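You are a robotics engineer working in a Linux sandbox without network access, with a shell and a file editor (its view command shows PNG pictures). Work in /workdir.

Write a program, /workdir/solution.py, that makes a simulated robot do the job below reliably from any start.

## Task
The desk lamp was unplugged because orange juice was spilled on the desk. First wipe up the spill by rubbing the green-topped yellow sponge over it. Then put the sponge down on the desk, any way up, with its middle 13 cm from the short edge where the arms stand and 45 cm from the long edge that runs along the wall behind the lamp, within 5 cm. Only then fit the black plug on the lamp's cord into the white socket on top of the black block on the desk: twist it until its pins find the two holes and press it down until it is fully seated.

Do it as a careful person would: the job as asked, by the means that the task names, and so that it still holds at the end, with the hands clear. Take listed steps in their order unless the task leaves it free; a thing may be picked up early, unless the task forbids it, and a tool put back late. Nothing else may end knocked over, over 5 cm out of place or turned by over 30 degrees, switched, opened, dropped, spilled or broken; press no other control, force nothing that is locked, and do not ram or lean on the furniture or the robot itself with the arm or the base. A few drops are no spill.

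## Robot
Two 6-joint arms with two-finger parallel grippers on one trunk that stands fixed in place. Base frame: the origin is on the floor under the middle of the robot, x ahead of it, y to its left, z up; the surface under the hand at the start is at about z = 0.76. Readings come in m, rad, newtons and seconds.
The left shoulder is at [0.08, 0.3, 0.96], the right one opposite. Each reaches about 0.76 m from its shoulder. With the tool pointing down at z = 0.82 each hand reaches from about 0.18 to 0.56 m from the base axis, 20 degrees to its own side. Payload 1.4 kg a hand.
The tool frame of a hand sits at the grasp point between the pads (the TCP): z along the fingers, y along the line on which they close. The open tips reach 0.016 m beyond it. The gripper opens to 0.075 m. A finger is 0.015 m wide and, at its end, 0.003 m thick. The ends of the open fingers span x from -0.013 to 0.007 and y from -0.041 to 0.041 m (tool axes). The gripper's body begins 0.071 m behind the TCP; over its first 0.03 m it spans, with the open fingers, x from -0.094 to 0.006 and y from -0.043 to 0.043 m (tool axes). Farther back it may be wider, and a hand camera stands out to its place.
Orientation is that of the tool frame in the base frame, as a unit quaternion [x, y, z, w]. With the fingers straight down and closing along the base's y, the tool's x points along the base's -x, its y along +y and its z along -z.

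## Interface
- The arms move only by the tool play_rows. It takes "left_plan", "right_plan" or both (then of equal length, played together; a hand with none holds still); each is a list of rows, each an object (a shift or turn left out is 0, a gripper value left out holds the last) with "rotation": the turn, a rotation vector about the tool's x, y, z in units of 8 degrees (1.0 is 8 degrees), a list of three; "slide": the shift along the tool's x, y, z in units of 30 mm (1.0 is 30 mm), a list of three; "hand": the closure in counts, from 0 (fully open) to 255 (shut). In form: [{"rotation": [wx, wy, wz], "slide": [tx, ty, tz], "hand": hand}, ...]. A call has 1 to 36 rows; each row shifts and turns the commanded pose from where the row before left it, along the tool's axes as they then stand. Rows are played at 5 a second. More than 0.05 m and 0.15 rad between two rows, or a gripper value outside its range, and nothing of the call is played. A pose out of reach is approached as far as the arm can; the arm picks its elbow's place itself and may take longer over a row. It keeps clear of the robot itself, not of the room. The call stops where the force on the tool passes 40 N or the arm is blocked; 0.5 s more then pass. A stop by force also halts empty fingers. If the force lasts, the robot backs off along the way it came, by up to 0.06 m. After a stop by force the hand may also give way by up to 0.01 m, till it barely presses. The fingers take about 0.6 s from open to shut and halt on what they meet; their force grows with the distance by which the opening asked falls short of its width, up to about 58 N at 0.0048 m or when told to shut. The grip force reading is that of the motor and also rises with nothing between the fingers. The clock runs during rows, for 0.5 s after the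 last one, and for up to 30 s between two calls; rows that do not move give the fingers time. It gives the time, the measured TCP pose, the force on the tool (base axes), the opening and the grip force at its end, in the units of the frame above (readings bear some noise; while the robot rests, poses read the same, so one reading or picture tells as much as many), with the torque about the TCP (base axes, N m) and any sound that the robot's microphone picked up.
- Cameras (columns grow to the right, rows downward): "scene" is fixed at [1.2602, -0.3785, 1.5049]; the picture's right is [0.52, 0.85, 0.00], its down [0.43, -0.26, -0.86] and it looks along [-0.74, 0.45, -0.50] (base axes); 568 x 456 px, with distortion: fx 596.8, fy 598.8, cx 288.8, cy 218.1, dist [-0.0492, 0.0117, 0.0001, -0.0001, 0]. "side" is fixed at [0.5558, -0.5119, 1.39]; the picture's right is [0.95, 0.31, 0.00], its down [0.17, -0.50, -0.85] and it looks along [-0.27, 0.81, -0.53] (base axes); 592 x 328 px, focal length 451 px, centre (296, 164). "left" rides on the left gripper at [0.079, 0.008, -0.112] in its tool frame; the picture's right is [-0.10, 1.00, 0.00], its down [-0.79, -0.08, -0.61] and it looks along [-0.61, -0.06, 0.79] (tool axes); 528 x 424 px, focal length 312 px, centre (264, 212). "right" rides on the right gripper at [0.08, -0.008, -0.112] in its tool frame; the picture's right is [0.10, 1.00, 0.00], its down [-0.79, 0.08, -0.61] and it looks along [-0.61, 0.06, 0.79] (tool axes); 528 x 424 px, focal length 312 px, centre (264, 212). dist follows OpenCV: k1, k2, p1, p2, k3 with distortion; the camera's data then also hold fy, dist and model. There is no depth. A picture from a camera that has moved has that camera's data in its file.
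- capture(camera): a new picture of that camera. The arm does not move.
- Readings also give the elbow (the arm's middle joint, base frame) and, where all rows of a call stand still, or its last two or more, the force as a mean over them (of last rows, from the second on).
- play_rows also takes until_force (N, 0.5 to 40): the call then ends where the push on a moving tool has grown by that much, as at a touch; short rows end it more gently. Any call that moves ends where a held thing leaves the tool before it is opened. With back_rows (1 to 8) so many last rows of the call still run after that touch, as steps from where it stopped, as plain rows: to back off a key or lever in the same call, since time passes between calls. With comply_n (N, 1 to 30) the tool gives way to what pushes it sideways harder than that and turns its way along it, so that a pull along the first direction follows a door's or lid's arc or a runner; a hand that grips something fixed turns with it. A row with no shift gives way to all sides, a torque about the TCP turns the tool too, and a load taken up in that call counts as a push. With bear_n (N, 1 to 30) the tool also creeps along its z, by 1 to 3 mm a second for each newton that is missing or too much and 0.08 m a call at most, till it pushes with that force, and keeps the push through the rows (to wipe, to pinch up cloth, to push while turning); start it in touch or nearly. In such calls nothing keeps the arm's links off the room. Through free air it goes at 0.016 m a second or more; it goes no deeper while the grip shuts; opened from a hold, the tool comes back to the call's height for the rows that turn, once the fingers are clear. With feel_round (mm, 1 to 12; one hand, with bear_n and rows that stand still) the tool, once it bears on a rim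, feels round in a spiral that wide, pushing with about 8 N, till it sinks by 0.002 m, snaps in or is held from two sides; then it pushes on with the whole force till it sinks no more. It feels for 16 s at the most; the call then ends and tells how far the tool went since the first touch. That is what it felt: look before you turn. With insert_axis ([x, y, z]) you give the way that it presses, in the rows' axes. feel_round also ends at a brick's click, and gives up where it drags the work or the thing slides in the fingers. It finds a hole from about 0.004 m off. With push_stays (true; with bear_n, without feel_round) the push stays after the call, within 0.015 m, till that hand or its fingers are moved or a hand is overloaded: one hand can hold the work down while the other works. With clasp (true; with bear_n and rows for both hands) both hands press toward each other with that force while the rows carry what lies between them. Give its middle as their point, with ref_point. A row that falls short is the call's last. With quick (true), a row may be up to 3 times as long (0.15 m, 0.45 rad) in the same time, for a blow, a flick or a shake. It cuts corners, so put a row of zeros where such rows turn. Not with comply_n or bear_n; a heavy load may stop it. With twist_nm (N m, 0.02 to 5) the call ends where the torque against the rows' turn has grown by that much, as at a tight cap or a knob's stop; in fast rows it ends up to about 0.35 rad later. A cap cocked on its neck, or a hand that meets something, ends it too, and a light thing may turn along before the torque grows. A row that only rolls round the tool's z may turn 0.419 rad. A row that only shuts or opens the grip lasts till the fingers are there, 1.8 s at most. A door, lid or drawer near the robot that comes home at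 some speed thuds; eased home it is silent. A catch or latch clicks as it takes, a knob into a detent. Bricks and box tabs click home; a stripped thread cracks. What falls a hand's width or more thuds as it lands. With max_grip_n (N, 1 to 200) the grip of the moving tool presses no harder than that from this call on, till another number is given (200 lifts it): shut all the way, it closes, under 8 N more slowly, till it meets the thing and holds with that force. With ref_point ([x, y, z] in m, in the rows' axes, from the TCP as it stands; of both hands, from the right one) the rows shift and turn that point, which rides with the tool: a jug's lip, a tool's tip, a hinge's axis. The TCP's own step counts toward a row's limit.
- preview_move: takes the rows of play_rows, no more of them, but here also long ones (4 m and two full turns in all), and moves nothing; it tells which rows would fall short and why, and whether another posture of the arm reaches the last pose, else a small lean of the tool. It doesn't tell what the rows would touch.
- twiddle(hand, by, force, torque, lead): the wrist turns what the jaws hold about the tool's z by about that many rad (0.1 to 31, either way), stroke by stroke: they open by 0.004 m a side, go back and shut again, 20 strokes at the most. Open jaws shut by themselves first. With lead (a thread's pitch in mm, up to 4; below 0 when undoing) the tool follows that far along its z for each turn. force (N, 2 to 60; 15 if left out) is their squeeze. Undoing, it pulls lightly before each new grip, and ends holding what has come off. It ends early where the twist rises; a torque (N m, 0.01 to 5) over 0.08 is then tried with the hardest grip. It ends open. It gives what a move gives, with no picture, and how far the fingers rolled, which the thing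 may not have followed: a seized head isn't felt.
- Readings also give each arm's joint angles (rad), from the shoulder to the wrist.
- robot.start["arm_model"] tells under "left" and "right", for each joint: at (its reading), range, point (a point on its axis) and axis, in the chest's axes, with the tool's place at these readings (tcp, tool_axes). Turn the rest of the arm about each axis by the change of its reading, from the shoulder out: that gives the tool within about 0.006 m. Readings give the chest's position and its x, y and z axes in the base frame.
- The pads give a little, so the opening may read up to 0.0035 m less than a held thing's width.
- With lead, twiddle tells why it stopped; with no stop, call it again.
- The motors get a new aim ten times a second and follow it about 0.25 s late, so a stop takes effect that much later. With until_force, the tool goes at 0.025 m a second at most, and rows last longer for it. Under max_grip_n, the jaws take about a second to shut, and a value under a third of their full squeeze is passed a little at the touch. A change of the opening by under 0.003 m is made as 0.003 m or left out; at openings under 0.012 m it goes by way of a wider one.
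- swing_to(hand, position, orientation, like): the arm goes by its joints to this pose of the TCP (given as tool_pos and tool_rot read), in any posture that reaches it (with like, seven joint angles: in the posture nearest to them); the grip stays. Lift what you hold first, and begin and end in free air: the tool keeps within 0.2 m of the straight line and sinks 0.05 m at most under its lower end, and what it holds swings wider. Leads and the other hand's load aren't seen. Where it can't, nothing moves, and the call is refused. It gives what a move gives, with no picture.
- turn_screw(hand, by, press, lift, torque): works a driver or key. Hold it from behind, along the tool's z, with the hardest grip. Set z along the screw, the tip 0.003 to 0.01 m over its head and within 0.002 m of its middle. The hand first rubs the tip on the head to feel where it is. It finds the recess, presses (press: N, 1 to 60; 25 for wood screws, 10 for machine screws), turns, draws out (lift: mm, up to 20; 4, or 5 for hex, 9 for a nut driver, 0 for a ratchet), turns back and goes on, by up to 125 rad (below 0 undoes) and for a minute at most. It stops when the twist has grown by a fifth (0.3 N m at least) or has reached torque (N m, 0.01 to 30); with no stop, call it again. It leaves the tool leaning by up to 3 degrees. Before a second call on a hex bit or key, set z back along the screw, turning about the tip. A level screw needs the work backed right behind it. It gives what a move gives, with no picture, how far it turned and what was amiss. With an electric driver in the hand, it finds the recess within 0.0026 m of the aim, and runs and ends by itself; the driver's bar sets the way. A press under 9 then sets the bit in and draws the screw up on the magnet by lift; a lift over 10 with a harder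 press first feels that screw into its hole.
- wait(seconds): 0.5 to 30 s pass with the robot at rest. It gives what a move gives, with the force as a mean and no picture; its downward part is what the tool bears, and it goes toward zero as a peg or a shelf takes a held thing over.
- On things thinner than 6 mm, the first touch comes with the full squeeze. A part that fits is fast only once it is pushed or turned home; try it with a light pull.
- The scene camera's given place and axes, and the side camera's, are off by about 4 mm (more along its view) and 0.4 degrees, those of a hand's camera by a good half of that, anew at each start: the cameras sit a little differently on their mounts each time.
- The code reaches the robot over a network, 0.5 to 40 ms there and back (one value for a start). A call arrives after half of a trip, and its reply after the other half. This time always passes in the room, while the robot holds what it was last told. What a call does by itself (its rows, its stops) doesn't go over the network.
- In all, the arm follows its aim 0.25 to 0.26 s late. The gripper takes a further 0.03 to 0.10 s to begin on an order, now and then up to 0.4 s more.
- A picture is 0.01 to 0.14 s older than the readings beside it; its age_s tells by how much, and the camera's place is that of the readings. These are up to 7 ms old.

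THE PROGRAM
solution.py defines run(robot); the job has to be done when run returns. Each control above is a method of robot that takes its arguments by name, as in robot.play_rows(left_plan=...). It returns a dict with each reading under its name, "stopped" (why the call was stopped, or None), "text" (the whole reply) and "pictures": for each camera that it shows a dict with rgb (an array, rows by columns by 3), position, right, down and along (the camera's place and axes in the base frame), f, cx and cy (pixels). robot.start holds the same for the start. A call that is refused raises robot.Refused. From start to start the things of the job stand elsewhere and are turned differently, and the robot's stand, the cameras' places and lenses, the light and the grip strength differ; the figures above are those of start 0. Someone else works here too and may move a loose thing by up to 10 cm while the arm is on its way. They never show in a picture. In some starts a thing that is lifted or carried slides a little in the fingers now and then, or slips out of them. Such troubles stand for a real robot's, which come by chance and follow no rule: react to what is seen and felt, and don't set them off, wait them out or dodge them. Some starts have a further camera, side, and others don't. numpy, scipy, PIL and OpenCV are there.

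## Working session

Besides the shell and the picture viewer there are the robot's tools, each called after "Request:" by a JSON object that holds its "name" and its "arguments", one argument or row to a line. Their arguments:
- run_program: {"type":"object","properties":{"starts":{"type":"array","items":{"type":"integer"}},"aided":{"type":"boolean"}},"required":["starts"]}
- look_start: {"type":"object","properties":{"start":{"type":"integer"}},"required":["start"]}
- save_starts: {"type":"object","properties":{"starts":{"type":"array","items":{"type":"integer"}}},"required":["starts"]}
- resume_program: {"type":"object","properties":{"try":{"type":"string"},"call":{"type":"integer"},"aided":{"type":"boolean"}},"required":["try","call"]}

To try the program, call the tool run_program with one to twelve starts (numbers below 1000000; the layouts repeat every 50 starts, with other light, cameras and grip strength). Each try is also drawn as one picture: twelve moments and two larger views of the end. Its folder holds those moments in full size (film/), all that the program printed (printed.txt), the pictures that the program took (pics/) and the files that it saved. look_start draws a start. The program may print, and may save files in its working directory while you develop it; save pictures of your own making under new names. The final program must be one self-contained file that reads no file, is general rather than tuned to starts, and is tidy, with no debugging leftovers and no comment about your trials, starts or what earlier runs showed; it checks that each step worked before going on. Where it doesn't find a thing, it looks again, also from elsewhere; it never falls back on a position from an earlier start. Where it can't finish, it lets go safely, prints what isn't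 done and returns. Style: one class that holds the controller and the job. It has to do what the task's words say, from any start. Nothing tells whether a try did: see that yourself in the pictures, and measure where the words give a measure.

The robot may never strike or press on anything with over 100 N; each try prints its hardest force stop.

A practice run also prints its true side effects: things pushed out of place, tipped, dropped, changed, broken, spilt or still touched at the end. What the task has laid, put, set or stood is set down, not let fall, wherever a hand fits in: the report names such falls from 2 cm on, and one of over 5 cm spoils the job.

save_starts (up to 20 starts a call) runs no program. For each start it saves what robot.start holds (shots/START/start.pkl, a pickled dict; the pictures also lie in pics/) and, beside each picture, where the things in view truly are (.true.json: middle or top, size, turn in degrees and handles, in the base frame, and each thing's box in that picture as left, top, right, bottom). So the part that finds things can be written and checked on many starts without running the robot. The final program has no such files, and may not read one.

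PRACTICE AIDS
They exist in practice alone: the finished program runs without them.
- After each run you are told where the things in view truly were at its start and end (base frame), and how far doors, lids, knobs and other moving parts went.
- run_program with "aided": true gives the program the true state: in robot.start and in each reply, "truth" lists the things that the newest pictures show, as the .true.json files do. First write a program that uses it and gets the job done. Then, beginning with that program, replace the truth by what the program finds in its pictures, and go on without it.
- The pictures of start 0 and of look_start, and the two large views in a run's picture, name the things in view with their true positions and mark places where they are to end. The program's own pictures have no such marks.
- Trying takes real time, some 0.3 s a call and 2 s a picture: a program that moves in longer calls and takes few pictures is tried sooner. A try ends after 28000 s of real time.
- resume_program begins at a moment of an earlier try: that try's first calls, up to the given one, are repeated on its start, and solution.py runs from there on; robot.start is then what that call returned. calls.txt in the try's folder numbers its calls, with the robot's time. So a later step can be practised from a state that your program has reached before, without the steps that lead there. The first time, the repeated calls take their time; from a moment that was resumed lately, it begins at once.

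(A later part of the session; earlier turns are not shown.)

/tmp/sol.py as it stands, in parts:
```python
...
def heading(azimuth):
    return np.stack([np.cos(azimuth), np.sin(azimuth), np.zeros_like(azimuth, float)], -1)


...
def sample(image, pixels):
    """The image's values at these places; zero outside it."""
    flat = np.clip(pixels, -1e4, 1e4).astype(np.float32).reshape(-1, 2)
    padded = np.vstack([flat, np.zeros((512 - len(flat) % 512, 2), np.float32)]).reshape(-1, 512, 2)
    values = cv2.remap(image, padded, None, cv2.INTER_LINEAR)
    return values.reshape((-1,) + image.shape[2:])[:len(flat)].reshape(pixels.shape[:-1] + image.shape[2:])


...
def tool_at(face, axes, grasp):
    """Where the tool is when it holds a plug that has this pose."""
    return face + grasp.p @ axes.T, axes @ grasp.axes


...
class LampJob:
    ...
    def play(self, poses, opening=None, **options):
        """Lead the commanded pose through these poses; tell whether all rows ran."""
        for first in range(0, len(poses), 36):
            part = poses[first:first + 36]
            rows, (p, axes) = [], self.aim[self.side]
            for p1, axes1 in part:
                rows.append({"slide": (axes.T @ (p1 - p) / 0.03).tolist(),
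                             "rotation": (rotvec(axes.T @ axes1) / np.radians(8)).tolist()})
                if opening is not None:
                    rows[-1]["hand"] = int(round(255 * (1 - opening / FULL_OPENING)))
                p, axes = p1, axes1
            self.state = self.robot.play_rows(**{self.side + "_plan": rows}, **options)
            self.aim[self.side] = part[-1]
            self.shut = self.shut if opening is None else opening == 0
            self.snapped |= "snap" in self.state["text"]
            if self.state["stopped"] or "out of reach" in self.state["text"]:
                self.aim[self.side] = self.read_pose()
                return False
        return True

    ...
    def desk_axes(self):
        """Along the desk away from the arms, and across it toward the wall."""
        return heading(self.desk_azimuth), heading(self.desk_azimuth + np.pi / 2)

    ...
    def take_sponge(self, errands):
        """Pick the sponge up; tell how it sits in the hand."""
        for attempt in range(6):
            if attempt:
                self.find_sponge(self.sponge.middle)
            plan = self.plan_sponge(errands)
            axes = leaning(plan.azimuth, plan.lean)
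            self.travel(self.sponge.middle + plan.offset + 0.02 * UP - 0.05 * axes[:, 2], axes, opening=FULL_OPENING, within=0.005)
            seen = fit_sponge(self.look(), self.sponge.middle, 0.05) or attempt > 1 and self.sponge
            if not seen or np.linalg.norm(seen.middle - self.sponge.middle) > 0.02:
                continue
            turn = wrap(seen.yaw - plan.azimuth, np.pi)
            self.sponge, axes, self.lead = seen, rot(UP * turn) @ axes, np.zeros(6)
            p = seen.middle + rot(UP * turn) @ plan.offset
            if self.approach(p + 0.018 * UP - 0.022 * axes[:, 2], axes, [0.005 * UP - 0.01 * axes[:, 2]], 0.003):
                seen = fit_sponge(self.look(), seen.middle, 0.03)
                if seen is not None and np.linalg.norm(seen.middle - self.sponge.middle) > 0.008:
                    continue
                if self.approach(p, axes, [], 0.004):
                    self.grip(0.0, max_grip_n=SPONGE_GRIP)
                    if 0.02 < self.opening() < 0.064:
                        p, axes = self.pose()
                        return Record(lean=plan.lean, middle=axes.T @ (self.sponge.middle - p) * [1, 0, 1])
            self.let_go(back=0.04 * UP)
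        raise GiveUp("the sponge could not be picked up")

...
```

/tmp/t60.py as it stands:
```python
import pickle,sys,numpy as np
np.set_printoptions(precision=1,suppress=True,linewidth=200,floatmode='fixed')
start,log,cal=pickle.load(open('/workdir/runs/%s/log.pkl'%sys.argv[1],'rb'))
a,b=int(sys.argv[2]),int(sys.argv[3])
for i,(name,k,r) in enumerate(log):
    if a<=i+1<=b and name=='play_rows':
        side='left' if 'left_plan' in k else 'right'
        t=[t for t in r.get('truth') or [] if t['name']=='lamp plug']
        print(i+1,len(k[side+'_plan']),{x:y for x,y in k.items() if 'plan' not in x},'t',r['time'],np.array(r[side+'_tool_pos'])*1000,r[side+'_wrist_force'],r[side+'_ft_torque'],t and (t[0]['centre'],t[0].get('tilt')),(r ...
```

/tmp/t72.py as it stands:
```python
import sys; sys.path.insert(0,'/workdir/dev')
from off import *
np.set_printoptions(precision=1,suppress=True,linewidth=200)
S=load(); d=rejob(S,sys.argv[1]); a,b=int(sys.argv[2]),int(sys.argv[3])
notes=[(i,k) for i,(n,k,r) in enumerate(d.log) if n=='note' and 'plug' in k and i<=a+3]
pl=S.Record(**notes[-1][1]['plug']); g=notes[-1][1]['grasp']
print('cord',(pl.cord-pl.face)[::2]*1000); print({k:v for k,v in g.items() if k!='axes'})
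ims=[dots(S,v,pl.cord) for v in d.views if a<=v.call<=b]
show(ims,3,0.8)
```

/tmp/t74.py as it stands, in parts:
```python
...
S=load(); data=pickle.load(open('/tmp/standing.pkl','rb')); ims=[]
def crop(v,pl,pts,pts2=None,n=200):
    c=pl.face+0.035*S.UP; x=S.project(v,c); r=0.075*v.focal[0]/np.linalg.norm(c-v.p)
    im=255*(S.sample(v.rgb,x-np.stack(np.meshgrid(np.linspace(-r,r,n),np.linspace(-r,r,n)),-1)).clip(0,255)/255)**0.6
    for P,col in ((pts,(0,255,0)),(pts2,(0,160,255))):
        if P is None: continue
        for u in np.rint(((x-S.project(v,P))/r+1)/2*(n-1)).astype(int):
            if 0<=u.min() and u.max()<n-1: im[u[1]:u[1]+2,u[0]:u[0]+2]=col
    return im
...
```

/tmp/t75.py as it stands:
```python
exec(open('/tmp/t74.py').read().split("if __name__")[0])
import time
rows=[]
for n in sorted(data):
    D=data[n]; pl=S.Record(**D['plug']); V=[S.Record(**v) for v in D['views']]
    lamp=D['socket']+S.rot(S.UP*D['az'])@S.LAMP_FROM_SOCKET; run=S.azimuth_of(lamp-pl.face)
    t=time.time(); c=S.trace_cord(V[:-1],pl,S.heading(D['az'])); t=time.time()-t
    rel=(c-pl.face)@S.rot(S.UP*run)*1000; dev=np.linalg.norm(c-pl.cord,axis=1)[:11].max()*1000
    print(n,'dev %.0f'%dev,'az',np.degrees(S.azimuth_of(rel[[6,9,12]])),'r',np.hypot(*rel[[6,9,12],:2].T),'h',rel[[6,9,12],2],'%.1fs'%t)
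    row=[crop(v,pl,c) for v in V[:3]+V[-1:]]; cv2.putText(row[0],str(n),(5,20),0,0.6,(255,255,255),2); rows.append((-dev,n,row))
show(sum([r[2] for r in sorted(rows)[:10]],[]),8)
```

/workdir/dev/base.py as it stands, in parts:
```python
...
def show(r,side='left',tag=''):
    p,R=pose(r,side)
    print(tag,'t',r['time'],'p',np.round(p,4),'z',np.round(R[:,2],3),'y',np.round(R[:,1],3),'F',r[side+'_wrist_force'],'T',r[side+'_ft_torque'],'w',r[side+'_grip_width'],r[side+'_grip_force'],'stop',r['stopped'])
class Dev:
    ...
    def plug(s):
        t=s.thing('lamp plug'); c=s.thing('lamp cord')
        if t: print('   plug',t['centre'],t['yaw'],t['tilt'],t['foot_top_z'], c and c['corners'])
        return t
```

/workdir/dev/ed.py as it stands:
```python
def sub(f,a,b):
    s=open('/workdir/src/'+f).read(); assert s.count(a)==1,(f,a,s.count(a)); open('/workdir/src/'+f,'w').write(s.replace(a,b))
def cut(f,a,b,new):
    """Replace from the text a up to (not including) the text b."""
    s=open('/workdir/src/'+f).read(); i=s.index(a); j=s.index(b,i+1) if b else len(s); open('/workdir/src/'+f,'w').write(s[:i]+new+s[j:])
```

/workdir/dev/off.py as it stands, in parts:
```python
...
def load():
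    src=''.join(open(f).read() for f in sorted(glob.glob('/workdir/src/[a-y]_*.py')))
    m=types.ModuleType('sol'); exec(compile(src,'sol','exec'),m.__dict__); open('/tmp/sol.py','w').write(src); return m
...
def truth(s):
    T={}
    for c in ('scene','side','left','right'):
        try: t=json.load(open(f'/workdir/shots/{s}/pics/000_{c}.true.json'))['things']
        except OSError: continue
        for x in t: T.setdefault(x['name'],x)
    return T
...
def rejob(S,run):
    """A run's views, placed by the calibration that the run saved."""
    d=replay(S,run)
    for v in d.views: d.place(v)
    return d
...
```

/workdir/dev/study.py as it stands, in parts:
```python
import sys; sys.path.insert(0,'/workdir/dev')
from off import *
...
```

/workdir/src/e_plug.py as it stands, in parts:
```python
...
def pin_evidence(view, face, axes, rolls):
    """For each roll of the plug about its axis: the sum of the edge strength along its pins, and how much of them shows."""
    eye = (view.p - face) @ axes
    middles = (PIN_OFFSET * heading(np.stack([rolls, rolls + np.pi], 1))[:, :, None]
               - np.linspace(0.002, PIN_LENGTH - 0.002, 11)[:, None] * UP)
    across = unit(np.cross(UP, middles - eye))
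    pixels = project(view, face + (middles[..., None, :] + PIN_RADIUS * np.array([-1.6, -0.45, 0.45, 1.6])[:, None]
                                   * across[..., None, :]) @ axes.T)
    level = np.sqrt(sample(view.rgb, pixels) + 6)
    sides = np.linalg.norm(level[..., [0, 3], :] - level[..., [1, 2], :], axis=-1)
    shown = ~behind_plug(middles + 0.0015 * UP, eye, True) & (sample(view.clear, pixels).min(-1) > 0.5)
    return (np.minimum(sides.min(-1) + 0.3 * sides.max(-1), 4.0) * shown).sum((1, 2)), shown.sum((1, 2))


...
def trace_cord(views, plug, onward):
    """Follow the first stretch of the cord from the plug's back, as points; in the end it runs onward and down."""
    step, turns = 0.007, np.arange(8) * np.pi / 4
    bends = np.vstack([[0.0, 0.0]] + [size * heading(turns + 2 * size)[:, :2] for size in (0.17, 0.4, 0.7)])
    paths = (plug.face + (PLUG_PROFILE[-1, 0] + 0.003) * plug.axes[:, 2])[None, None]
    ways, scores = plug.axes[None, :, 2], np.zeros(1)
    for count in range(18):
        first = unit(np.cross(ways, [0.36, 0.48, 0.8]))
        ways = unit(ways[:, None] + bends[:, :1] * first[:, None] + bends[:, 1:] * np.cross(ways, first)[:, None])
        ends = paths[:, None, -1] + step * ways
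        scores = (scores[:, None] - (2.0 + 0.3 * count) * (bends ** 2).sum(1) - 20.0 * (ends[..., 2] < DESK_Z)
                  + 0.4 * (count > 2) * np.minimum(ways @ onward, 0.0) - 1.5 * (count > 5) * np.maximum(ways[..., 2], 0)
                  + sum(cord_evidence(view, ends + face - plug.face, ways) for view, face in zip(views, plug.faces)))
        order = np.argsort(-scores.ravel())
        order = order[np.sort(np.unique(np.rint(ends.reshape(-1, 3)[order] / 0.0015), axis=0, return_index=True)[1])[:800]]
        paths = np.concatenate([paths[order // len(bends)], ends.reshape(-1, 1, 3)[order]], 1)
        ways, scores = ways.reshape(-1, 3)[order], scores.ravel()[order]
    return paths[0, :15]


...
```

View /tmp/m.png

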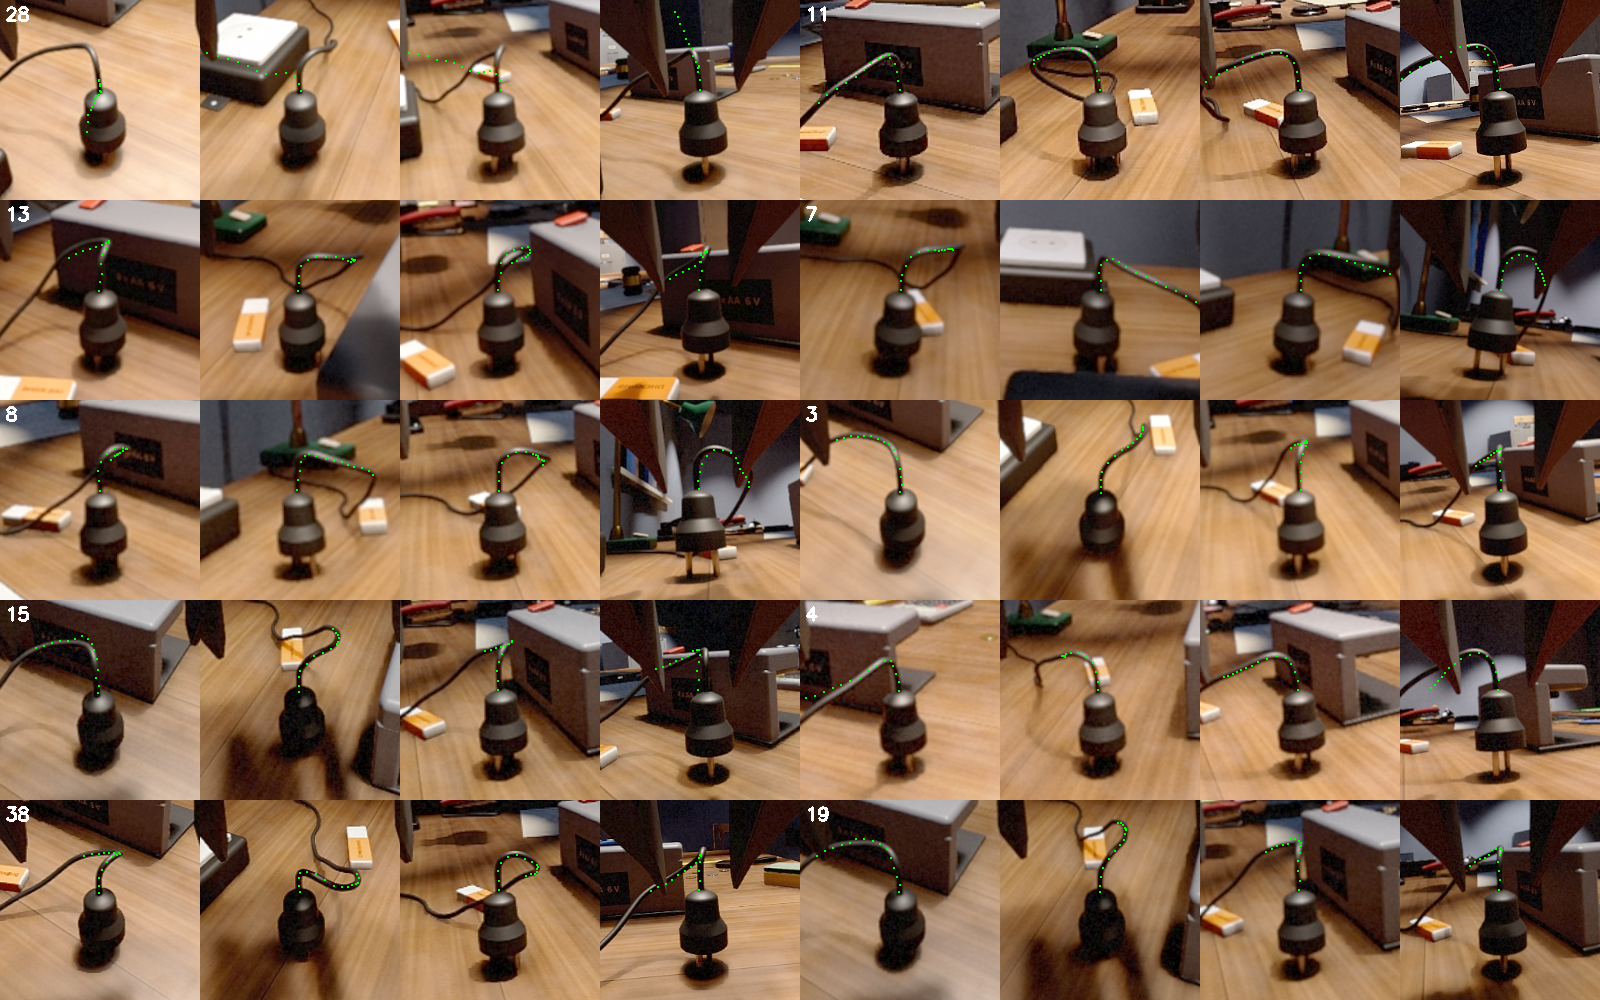

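```bash
cd /workdir && python3 - <<'E'
import sys; sys.path.insert(0,'dev')
from ed import *
sub('e_plug.py','''    level = np.sqrt(sample(view.rgb, pixels) + 6)
    sides = np.minimum(np''','''    level = np.sqrt(sample(view.rgb, pixels) * 170 / max(np.percentile(view.rgb[::8, ::8, 0], 85), 60) + 6)
    sides = np.minimum(np''')
sub('e_plug.py','(2.0 + 0.3 * count) * (bends ** 2)','(2.0 + 0.3 * count + 30.0 * (count < 2)) * (bends ** 2)')
E
python3 /tmp/t75.py | cut -c1-70 | paste - -; cat > /tmp/t76.py <<'E'
exec(open('/tmp/t74.py').read().split("if __name__")[0])
ims=[]
for n in map(int,sys.argv[1:]):
    D=data[n]; pl=S.Record(**D['plug']); V=[S.Record(**v) for v in D['views']]
    c=S.trace_cord(V[:-1],pl,S.heading(D['az']))
    row=[crop(v,pl,c) for v in V]; ims+=row+[row[0]*0]*(6-len(row))
show(ims,6)
E
python3 /tmp/t76.py 22 28 4
```

```text
0 dev 10 az [-68. -52. -41.] r [18. 37. 56.] h [76. 76. 71.] 1.9s	1 dev 4 az [-102.  -82.  -69.] r [21. 40. 58.] h [75. 73. 72.] 1.9s
2 dev 3 az [-81. -60. -45.] r [22. 37. 52.] h [68. 57. 49.] 2.0s	3 dev 17 az [-66. -53. -45.] r [19. 38. 57.] h [74. 70. 63.] 2.1s
4 dev 8 az [35. 28. 16.] r [23. 41. 58.] h [69. 61. 53.] 1.4s	6 dev 7 az [48. 33. 25.] r [18. 37. 56.] h [74. 70. 65.] 1.9s
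7 dev 29 az [-116.  -95.  -79.] r [19. 36. 52.] h [74. 70. 63.] 1.4s	8 dev 18 az [-143. -113.  -93.] r [21. 33. 47.] h [71. 63. 55.] 1.3s
9 dev 7 az [-66. -52. -40.] r [27. 44. 60.] h [68. 59. 52.] 1.4s	10 dev 7 az [11.  5.  4.] r [38. 54. 73.] h [54. 41. 33.] 1.2s
11 dev 45 az [64. 55. 36.] r [19. 39. 48.] h [74. 73. 63.] 1.2s	13 dev 42 az [-141. -122. -101.] r [19. 37. 49.] h [72. 65. 60.] 1.5s
14 dev 1 az [ 3.  1. -1.] r [21. 42. 62.] h [74. 71. 65.] 1.7s	15 dev 9 az [-85. -71. -56.] r [20. 38. 54.] h [73. 67. 61.] 1.4s
17 dev 9 az [-37. -30. -29.] r [30. 47. 66.] h [67. 56. 48.] 1.4s	19 dev 10 az [-70. -56. -43.] r [20. 39. 56.] h [74. 69. 65.] 1.4s
20 dev 5 az [86. 73. 59.] r [23. 41. 57.] h [72. 65. 60.] 1.8s	22 dev 7 az [41. 24.  7.] r [19. 38. 52.] h [75. 72. 65.] 1.7s
23 dev 3 az [49. 41. 35.] r [19. 39. 58.] h [74. 71. 65.] 1.7s	24 dev 6 az [95. 73. 53.] r [21. 36. 47.] h [66. 57. 47.] 1.2s
25 dev 3 az [49. 37. 31.] r [20. 39. 58.] h [74. 68. 60.] 1.7s	26 dev 3 az [107.  92.  74.] r [28. 43. 51.] h [66. 56. 43.] 1.5s
27 dev 4 az [90. 74. 60.] r [20. 38. 53.] h [71. 64. 54.] 1.7s	28 dev 4 az [-54. -40. -30.] r [21. 39. 56.] h [70. 61. 54.] 1.5s
30 dev 4 az [-111.  -92.  -73.] r [21. 38. 50.] h [69. 60. 52.] 1.2s	33 dev 4 az [-1.  1.  1.] r [38. 56. 75.] h [53. 43. 34.] 1.7s
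34 dev 6 az [-56. -41. -29.] r [23. 40. 57.] h [68. 60. 51.] 1.5s	35 dev 3 az [19. 16. 10.] r [32. 50. 68.] h [66. 56. 47.] 1.2s
38 dev 10 az [-129. -107.  -85.] r [21. 34. 44.] h [64. 53. 42.] 1.6s	42 dev 2 az [21. 16. 12.] r [20. 40. 60.] h [74. 72. 65.] 1.5s
```

View /tmp/m.png

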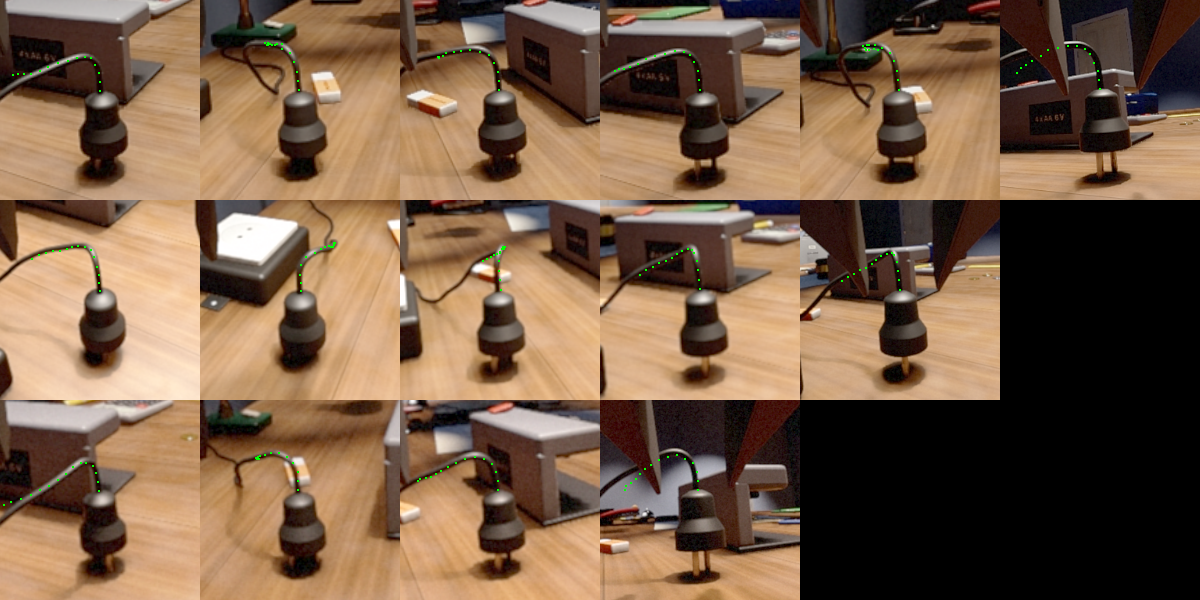

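```bash
cd /workdir && python3 dev/rep.py 045 43 | grep -E "take|MISSED|took p|plug \[|laid" | cut -c1-150 | head -36
```

```text
 36 plug [633.7 182.4 776.6] tilt 88 pins 21 match 0.84 sure 0.71 n3 ([0.637, 0.174, 0.778], -159.0, 90)
 90 plug [633.9 181.9 776.2] tilt 89 pins 21 match 0.84 sure 0.79 n3 ([0.637, 0.174, 0.778], -159.0, 90)
 90 take False 110 merit 0.58
107 took p [634.8 177.1 782.6] az -69 lean 25 F [0.8, 0.2, 1.6] w 0.0351 ([0.64, 0.174, 0.778], -160.0, 90)
116 laid p [586.8 260.5 784.0] az -105 lean 22 F [1.5, -0.4, 0.1] w 0.0349 ([0.588, 0.256, 0.78], 163.0, 93)
129 plug [593.7 264.9 775.8] tilt 90 pins 6 match 0.86 sure 0.57 n3 ([0.594, 0.256, 0.778], -173.0, 90)
129 take True 90 merit 0.74
147 took p [597.0 236.6 781.6] az -83 lean 13 F [-5.7, 1.1, -0.2] w 0.0249 ([0.596, 0.254, 0.778], -176.0, 99)
156 laid p [611.3 330.4 782.1] az -94 lean 10 F [0.7, -0.2, 1.3] w 0.0249 ([0.613, 0.347, 0.779], 172.0, 100)
171 plug [644.6 293.2 777.2] tilt 89 pins 148 match 0.79 sure 0.43 n3 ([0.638, 0.286, 0.778], 149.0, 90)
171 take True 50 merit 0.78
185 MISSED p [610.6 229.2 861.8] az -120 lean 40 F [-1.4, 0.7, 0.2] w 0.0418 ([0.645, 0.295, 0.778], 133.0, 90)
200 plug [654.4 300.3 776.1] tilt 89 pins 132 match 0.80 sure 0.81 n4 ([0.645, 0.295, 0.778], 133.0, 90)
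200 take True 55 merit 0.07
220 MISSED p [594.2 282.4 894.0] az -137 lean 54 F [-0.2, 0.3, -3.7] w 0.0418 ([0.646, 0.29, 0.778], 137.0, 99)
240 plug [654.9 295.3 777.3] tilt 96 pins 135 match 0.75 sure 0.35 n5 ([0.646, 0.29, 0.778], 137.0, 99)
240 take True 63 merit -0.04
260 MISSED p [605.6 274.1 895.2] az -139 lean 54 F [1.6, 0.8, -3.5] w 0.0418 ([0.647, 0.261, 0.778], 133.0, 105)
270 plug [655.8 266.5 778.2] tilt 102 pins 133 match 0.72 sure 0.49 n3 ([0.647, 0.261, 0.778], 133.0, 105)
270 take True 65 merit -0.13
284 MISSED p [616.8 208.7 877.6] az -130 lean 39 F [-2.9, 1.4, 0.3] w 0.0418 ([0.641, 0.282, 0.778], 140.0, 90)
294 plug [649.6 287.9 776.6] tilt 89 pins 139 match 0.75 sure 0.47 n3 ([0.641, 0.282, 0.778], 140.0, 90)
294 take True 55 merit 0.24
314 MISSED p [594.8 259.2 892.4] az -128 lean 46 F [-0.1, 1.1, -2.7] w 0.0418 ([0.644, 0.28, 0.778], 144.0, 97)
324 plug [651.6 286.7 777.8] tilt 96 pins 142 match 0.79 sure 0.49 n3 ([0.644, 0.28, 0.778], 144.0, 97)
324 take True 60 merit 0.26
344 MISSED p [604.5 247.7 888.5] az -129 lean 44 F [-0.6, 0.2, -4.0] w 0.0418 ([0.646, 0.277, 0.778], 142.0, 102)
354 plug [653.9 283.5 778.2] tilt 100 pins 141 match 0.77 sure 0.59 n3 ([0.646, 0.277, 0.778], 142.0, 102)
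354 take True 60 merit 0.23
370 MISSED p [619.4 230.6 889.2] az -128 lean 42 F [8.0, -3.4, -0.5] w 0.0418 ([0.637, 0.287, 0.778], 143.0, 90)
380 plug [644.7 293.7 776.6] tilt 90 pins 143 match 0.78 sure 0.93 n3 ([0.637, 0.287, 0.778], 143.0, 90)
380 take True 55 merit 0.45
400 MISSED p [593.5 253.3 890.1] az -124 lean 43 F [2.5, -0.3, -2.9] w 0.0418 ([0.637, 0.284, 0.778], 146.0, 90)
410 plug [644.7 291.0 775.8] tilt 88 pins 144 match 0.74 sure 0.86 n3 ([0.637, 0.284, 0.778], 146.0, 90)
410 take True 55 merit 0.56
423 took p [623.6 265.2 782.9] az -124 lean 39 F [-4.7, 0.3, 2.9] w 0.0248 ([0.639, 0.284, 0.778], 147.0, 104)
```

```bash
cd /workdir && python3 /tmp/t60.py 045_start43 171 185 | cut -c1-190;  python3 /tmp/t60.py 045_start43 380 400 | cut -c1-190; python3 /tmp/t72.py 045_start43 168 185 >/dev/null; cp /tmp/m.png /tmp/m1.png;  python3 /tmp/t72.py 045_start43 379 400 > /dev/null; python3 -c "
import cv2,numpy as np
cv2.imwrite('/tmp/m.png',np.vstack([cv2.imread('/tmp/m1.png'),cv2.imread('/tmp/m.png')]))"
```

```text
173 1 {} t 204.3 [480.3 286.7 896.6] [4.5, -0.5, -0.1] [0.02, 0.02, 0.01] ([0.638, 0.286, 0.778], 90) 
174 21 {} t 209.0 [615.4 241.1 905.3] [7.8, -3.8, 0.7] [-0.08, 0.04, 0.03] ([0.638, 0.286, 0.778], 90) 
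175 3 {} t 210.1 [616.3 240.2 818.6] [10.1, -4.9, -0.7] [-0.02, 0.02, 0.05] ([0.639, 0.287, 0.778], 105) 
177 5 {} t 211.7 [626.3 246.9 808.9] [-1.5, -0.4, 1.8] [-0.08, 0.01, 0.0] ([0.653, 0.3, 0.781], 115) 
178 4 {} t 213.1 [625.4 250.1 802.3] [2.9, -1.5, 1.5] [-0.04, -0.04, 0.0] ([0.651, 0.303, 0.781], 113) 
179 5 {} t 214.6 [621.8 252.9 798.1] [-2.2, -0.1, 0.7] [0.0, -0.02, 0.04] ([0.648, 0.306, 0.779], 110) 
180 5 {} t 216.1 [622.1 253.6 795.3] [4.3, -3.2, 0.3] [-0.03, -0.01, 0.05] ([0.648, 0.308, 0.778], 107) 
182 2 {'quick': False} t 217.1 [622.1 253.1 795.0] [-1.6, 0.7, 1.3] [0.0, -0.08, 0.0] ([0.648, 0.308, 0.778], 106) 
183 3 {} t 218.2 [622.1 253.1 795.0] [-1.7, 0.2, 1.0] [0.0, -0.07, 0.0] ([0.648, 0.308, 0.778], 106) 
184 4 {} t 219.6 [611.5 231.1 818.8] [7.7, -3.8, -4.2] [0.05, 0.04, -0.08] ([0.645, 0.295, 0.778], 90) 
185 3 {} t 220.5 [609.9 231.0 863.3] [-1.4, 0.7, 0.2] [0.01, -0.05, 0.0] ([0.645, 0.295, 0.778], 90) 
382 1 {} t 468.5 [478.9 281.0 894.8] [1.4, -0.2, -0.4] [0.02, 0.0, 0.02] ([0.637, 0.287, 0.778], 90) 
383 18 {} t 472.6 [591.5 261.4 902.3] [-4.5, 0.5, 1.0] [-0.09, 0.1, 0.04] ([0.637, 0.287, 0.778], 90) 
384 3 {} t 473.7 [596.6 259.9 816.3] [0.1, -0.4, 3.9] [-0.04, 0.12, -0.03] ([0.637, 0.287, 0.778], 90) 
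385 1 {} t 474.4 [593.5 262.1 809.1] [-0.3, -0.1, 2.2] [-0.02, 0.06, -0.05] ([0.637, 0.287, 0.778], 90) 
387 4 {} t 475.8 [603.1 265.2 798.3] [-4.2, -0.3, 2.0] [0.02, 0.04, 0.05] ([0.637, 0.287, 0.778], 90) 
388 5 {} t 477.3 [610.1 263.0 799.3] [-4.2, 1.1, 2.9] [0.01, 0.0, -0.02] ([0.637, 0.287, 0.778], 90) 
389 5 {} t 478.8 [607.1 265.2 797.5] [-3.5, 0.2, 2.3] [0.0, -0.01, 0.01] ([0.636, 0.286, 0.778], 90) 
391 4 {} t 480.2 [622.2 266.3 786.5] [-4.6, 1.0, 2.8] [-0.05, 0.03, -0.01] ([0.635, 0.282, 0.778], 104) 
392 5 {} t 481.8 [623.6 266.4 786.5] [-5.8, 0.6, 4.2] [-0.14, 0.03, -0.04] ([0.635, 0.281, 0.778], 103) 
394 5 {} t 483.4 [624.2 266.3 788.1] [-5.3, 1.3, 5.6] [-0.29, 0.27, -0.11] ([0.636, 0.282, 0.778], 99) 
395 5 {} t 484.9 [622.0 265.9 788.0] [-6.2, 0.9, 5.7] [-0.37, 0.41, 0.04] ([0.636, 0.282, 0.778], 99) 
397 2 {'quick': False} t 485.9 [622.2 265.1 789.0] [0.0, 0.0, 2.0] [-0.3, 0.44, -0.13] ([0.636, 0.282, 0.778], 99) 
398 3 {} t 487.0 [622.2 265.1 789.0] [-0.5, 0.2, 2.4] [-0.28, 0.44, -0.08] ([0.636, 0.282, 0.778], 99) 
399 4 {} t 488.3 [597.4 256.2 814.6] [4.4, -0.2, -1.3] [0.0, -0.04, -0.07] ([0.637, 0.284, 0.778], 90) 
400 3 {} t 489.4 [593.0 255.7 890.3] [2.5, -0.3, -2.9] [-0.03, -0.05, -0.05] ([0.637, 0.284, 0.778], 90) 
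```

View /tmp/m.png

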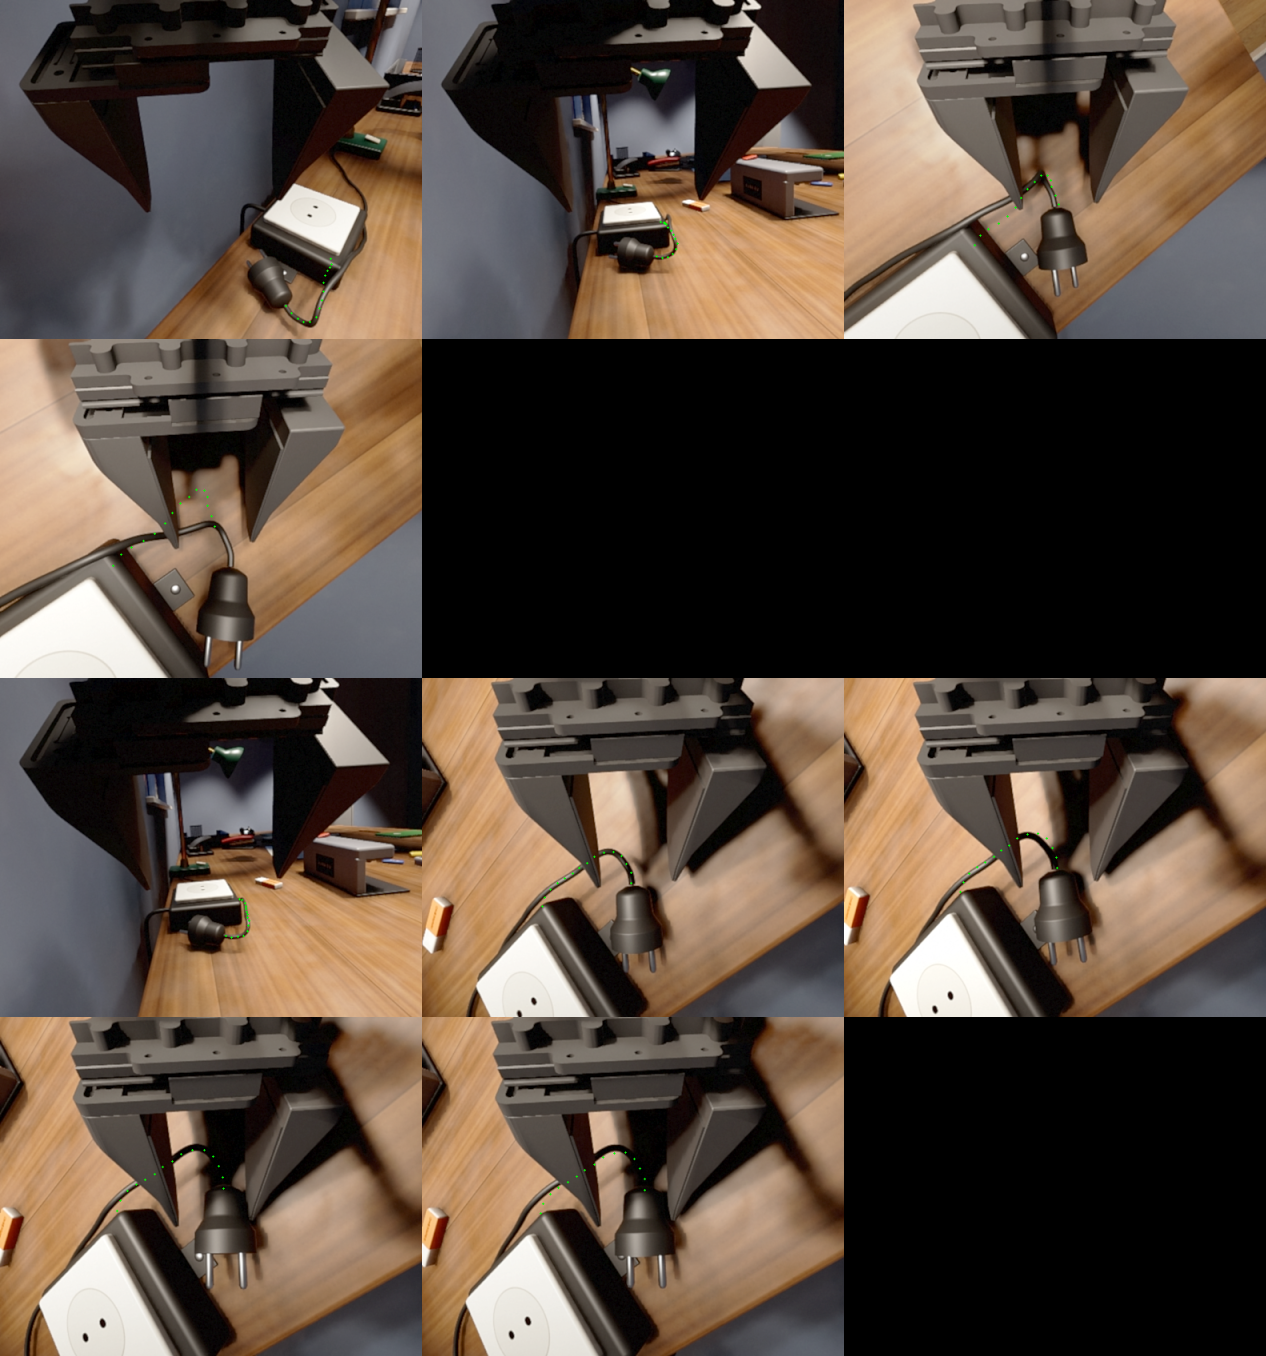

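```bash
cd /workdir && cat > /tmp/t77.py <<'E'
import sys; sys.path.insert(0,'/workdir/dev')
from off import *
S=load(); data=[]
for f in sorted(glob.glob('/workdir/runs/0[34]*/log.pkl'))[::-1][int(sys.argv[1])::2]:
    run=f.split('/')[-2]
    if int(run[:3])<36: continue
    try: d=rejob(S,run)
    except Exception as e: continue
    tr=lambda r:next((t for t in r.get('truth') or [] if t['name']=='lamp plug'),None)
    cnt=0
    for i,(nm,k,r) in enumerate(d.log):
        if nm=='note' and 'plug' in k and 'grasp' in k:
            pl=S.Record(**k['plug'])
            if pl.face[2]>0.8: continue
            before=[v for v in d.views if v.call<=i][-len(pl.faces):]
            t0=before[-1].truth.get('lamp plug'); moved=0; ok=False; reach=False; tl=0; n=0
            for nm2,k2,r2 in d.log[i+1:i+24]:
                if nm2=='note': ok='hold' in k2; break
                if 'max_grip_n' in k2 or 'quick' in k2: n=-99
                if n>=0:
                    reach|='out of reach' in r2['text']
                    t=tr(r2)
                    if t and t0: moved=max(moved,np.linalg.norm(np.subtract(t['centre'],t0['centre']))); tl=max(tl,abs(t.get('tilt',0)-t0.get('tilt',0)))
            if reach: continue
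            cnt+=1
            if cnt>9: break
            pl.cord=S.trace_cord(before,pl,d.desk_axes()[0])
            data.append(dict(run=run,i=i,plug=vars(pl),grasp=k['grasp'],ok=ok,moved=moved,tl=tl))
pickle.dump(data,open('/tmp/takes%s.pkl'%sys.argv[1],'wb')); print(len(data))
E
(python3 /tmp/t77.py 0 & python3 /tmp/t77.py 1; wait)
cat > /tmp/t78.py <<'E'
import sys; sys.path.insert(0,'/workdir/dev')
from off import *
S=load(); data=sum([pickle.load(open('/tmp/takes%d.pkl'%k,'rb')) for k in (0,1)],[])
rows=[]
for D in data:
    pl=S.Record(**D['plug']); g=S.Record(**D['grasp']); p,axes=S.tool_at(pl.face,pl.axes,g)
    def hit(p):
        x,y,z=((pl.cord-p)@axes).T
        b=np.minimum(0.006-x,0.695*(x+0.004)-0.719*(z-0.016))+0.003
        lat=abs(y)-g.opening/2
        return np.where((lat>-0.005)&(lat<0.012),b,-0.03).max(), np.minimum(b,abs(y)-0.009)[lat<0].max()
    b=p-0.04*axes[:,2]
    rows.append((hit(p)[0]*1000,max(hit(b+h*S.UP)[0] for h in (0,0.01,0.02,0.03))*1000,hit(p)[1]*1000,D['run'],D['i'],'stand' if pl.axes[2,2]>0.9 else 'lie',D['ok'],D['moved']*1000,D['tl']))
for r in sorted(rows):
    if r[0]>-5 or not r[6] or r[7]>4: print('%4.0f %4.0f %4.0f %s %d %s %s moved %.0f %d'%r)
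print(len(rows))
E
python3 /tmp/t78.py
```

```text
32
37Traceback (most recent call last):
  File "/tmp/t78.py", line 13, in <module>
    rows.append((hit(p)[0]*1000,max(hit(b+h*S.UP)[0] for h in (0,0.01,0.02,0.03))*1000,hit(p)[1]*1000,D['run'],D['i'],'stand' if pl.axes[2,2]>0.9 else 'lie',D['ok'],D['moved']*1000,D['tl']))
                                ~~~^^^^^^^^^^^^^^^^^^^^^^^^^^^^^^^^^^^^^^^^^^^^^^
  File "/tmp/t78.py", line 13, in <genexpr>
    rows.append((hit(p)[0]*1000,max(hit(b+h*S.UP)[0] for h in (0,0.01,0.02,0.03))*1000,hit(p)[1]*1000,D['run'],D['i'],'stand' if pl.axes[2,2]>0.9 else 'lie',D['ok'],D['moved']*1000,D['tl']))
                                    ~~~^^^^^^^^^^
  File "/tmp/t78.py", line 11, in hit
    return np.where((lat>-0.005)&(lat<0.012),b,-0.03).max(), np.minimum(b,abs(y)-0.009)[lat<0].max()
                                                             ~~~~~~~~~~~~~~~~~~~~~~~~~~~~~~~~~~~~~^^
    return umr_maximum(a, axis, None, out, keepdims, initial, where)
ValueError: zero-size array to reduction operation maximum which has no identity
```

```bash
cd /workdir && sed -i 's/\[lat<0\].max()/[lat<0].max(initial=-0.03)/' /tmp/t78.py && python3 /tmp/t78.py
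```

```text
 -30  -12   -5 045_start43 294 lie False moved 4 7
 -30  -10    2 045_start43 324 lie False moved 4 4
 -30  -10   -4 045_start43 240 lie False moved 29 9
 -24  -30   -4 045_start31 91 lie True moved 4 0
 -14  -30   -5 037_start1 160 lie False moved 0 0
  -5  -29    1 044_start24 123 stand True moved 0 0
  -4  -30    1 041_start10 95 stand True moved 0 0
  -4  -30   -5 038_start46 114 lie True moved 1 3
  -3  -23    0 045_start7 91 stand True moved 3 1
  -3  -30    1 041_start17 107 stand True moved 0 0
  -2  -27    1 044_start33 102 stand True moved 0 2
  -1  -20    2 044_start41 90 lie True moved 0 1
   0  -24    3 044_start26 105 stand True moved 0 0
   0  -21    2 044_start36 106 lie True moved 0 0
   2  -20    4 044_start27 106 stand True moved 1 1
   2  -27   -5 045_start43 129 lie True moved 8 10
   3  -17    2 038_start4 92 stand True moved 3 7
   3  -17    3 041_start23 112 stand True moved 1 1
   4    4    4 044_start25 107 stand True moved 2 4
   5  -13    5 045_start8 98 stand True moved 3 2
   6  -15    6 041_start20 107 stand True moved 7 12
   6  -15    5 037_start4 96 stand True moved 4 7
  16    3   11 045_start43 171 lie False moved 24 25
  16   -4   11 045_start22 110 stand False moved 27 53
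  17   -3    6 045_start43 200 lie False moved 7 5
  18    6    8 045_start43 354 lie False moved 19 3
  20   -4    9 038_start7 91 stand True moved 7 5
  23    0    8 045_start43 270 lie False moved 12 0
  28    6    8 045_start11 91 stand False moved 39 90
69
```

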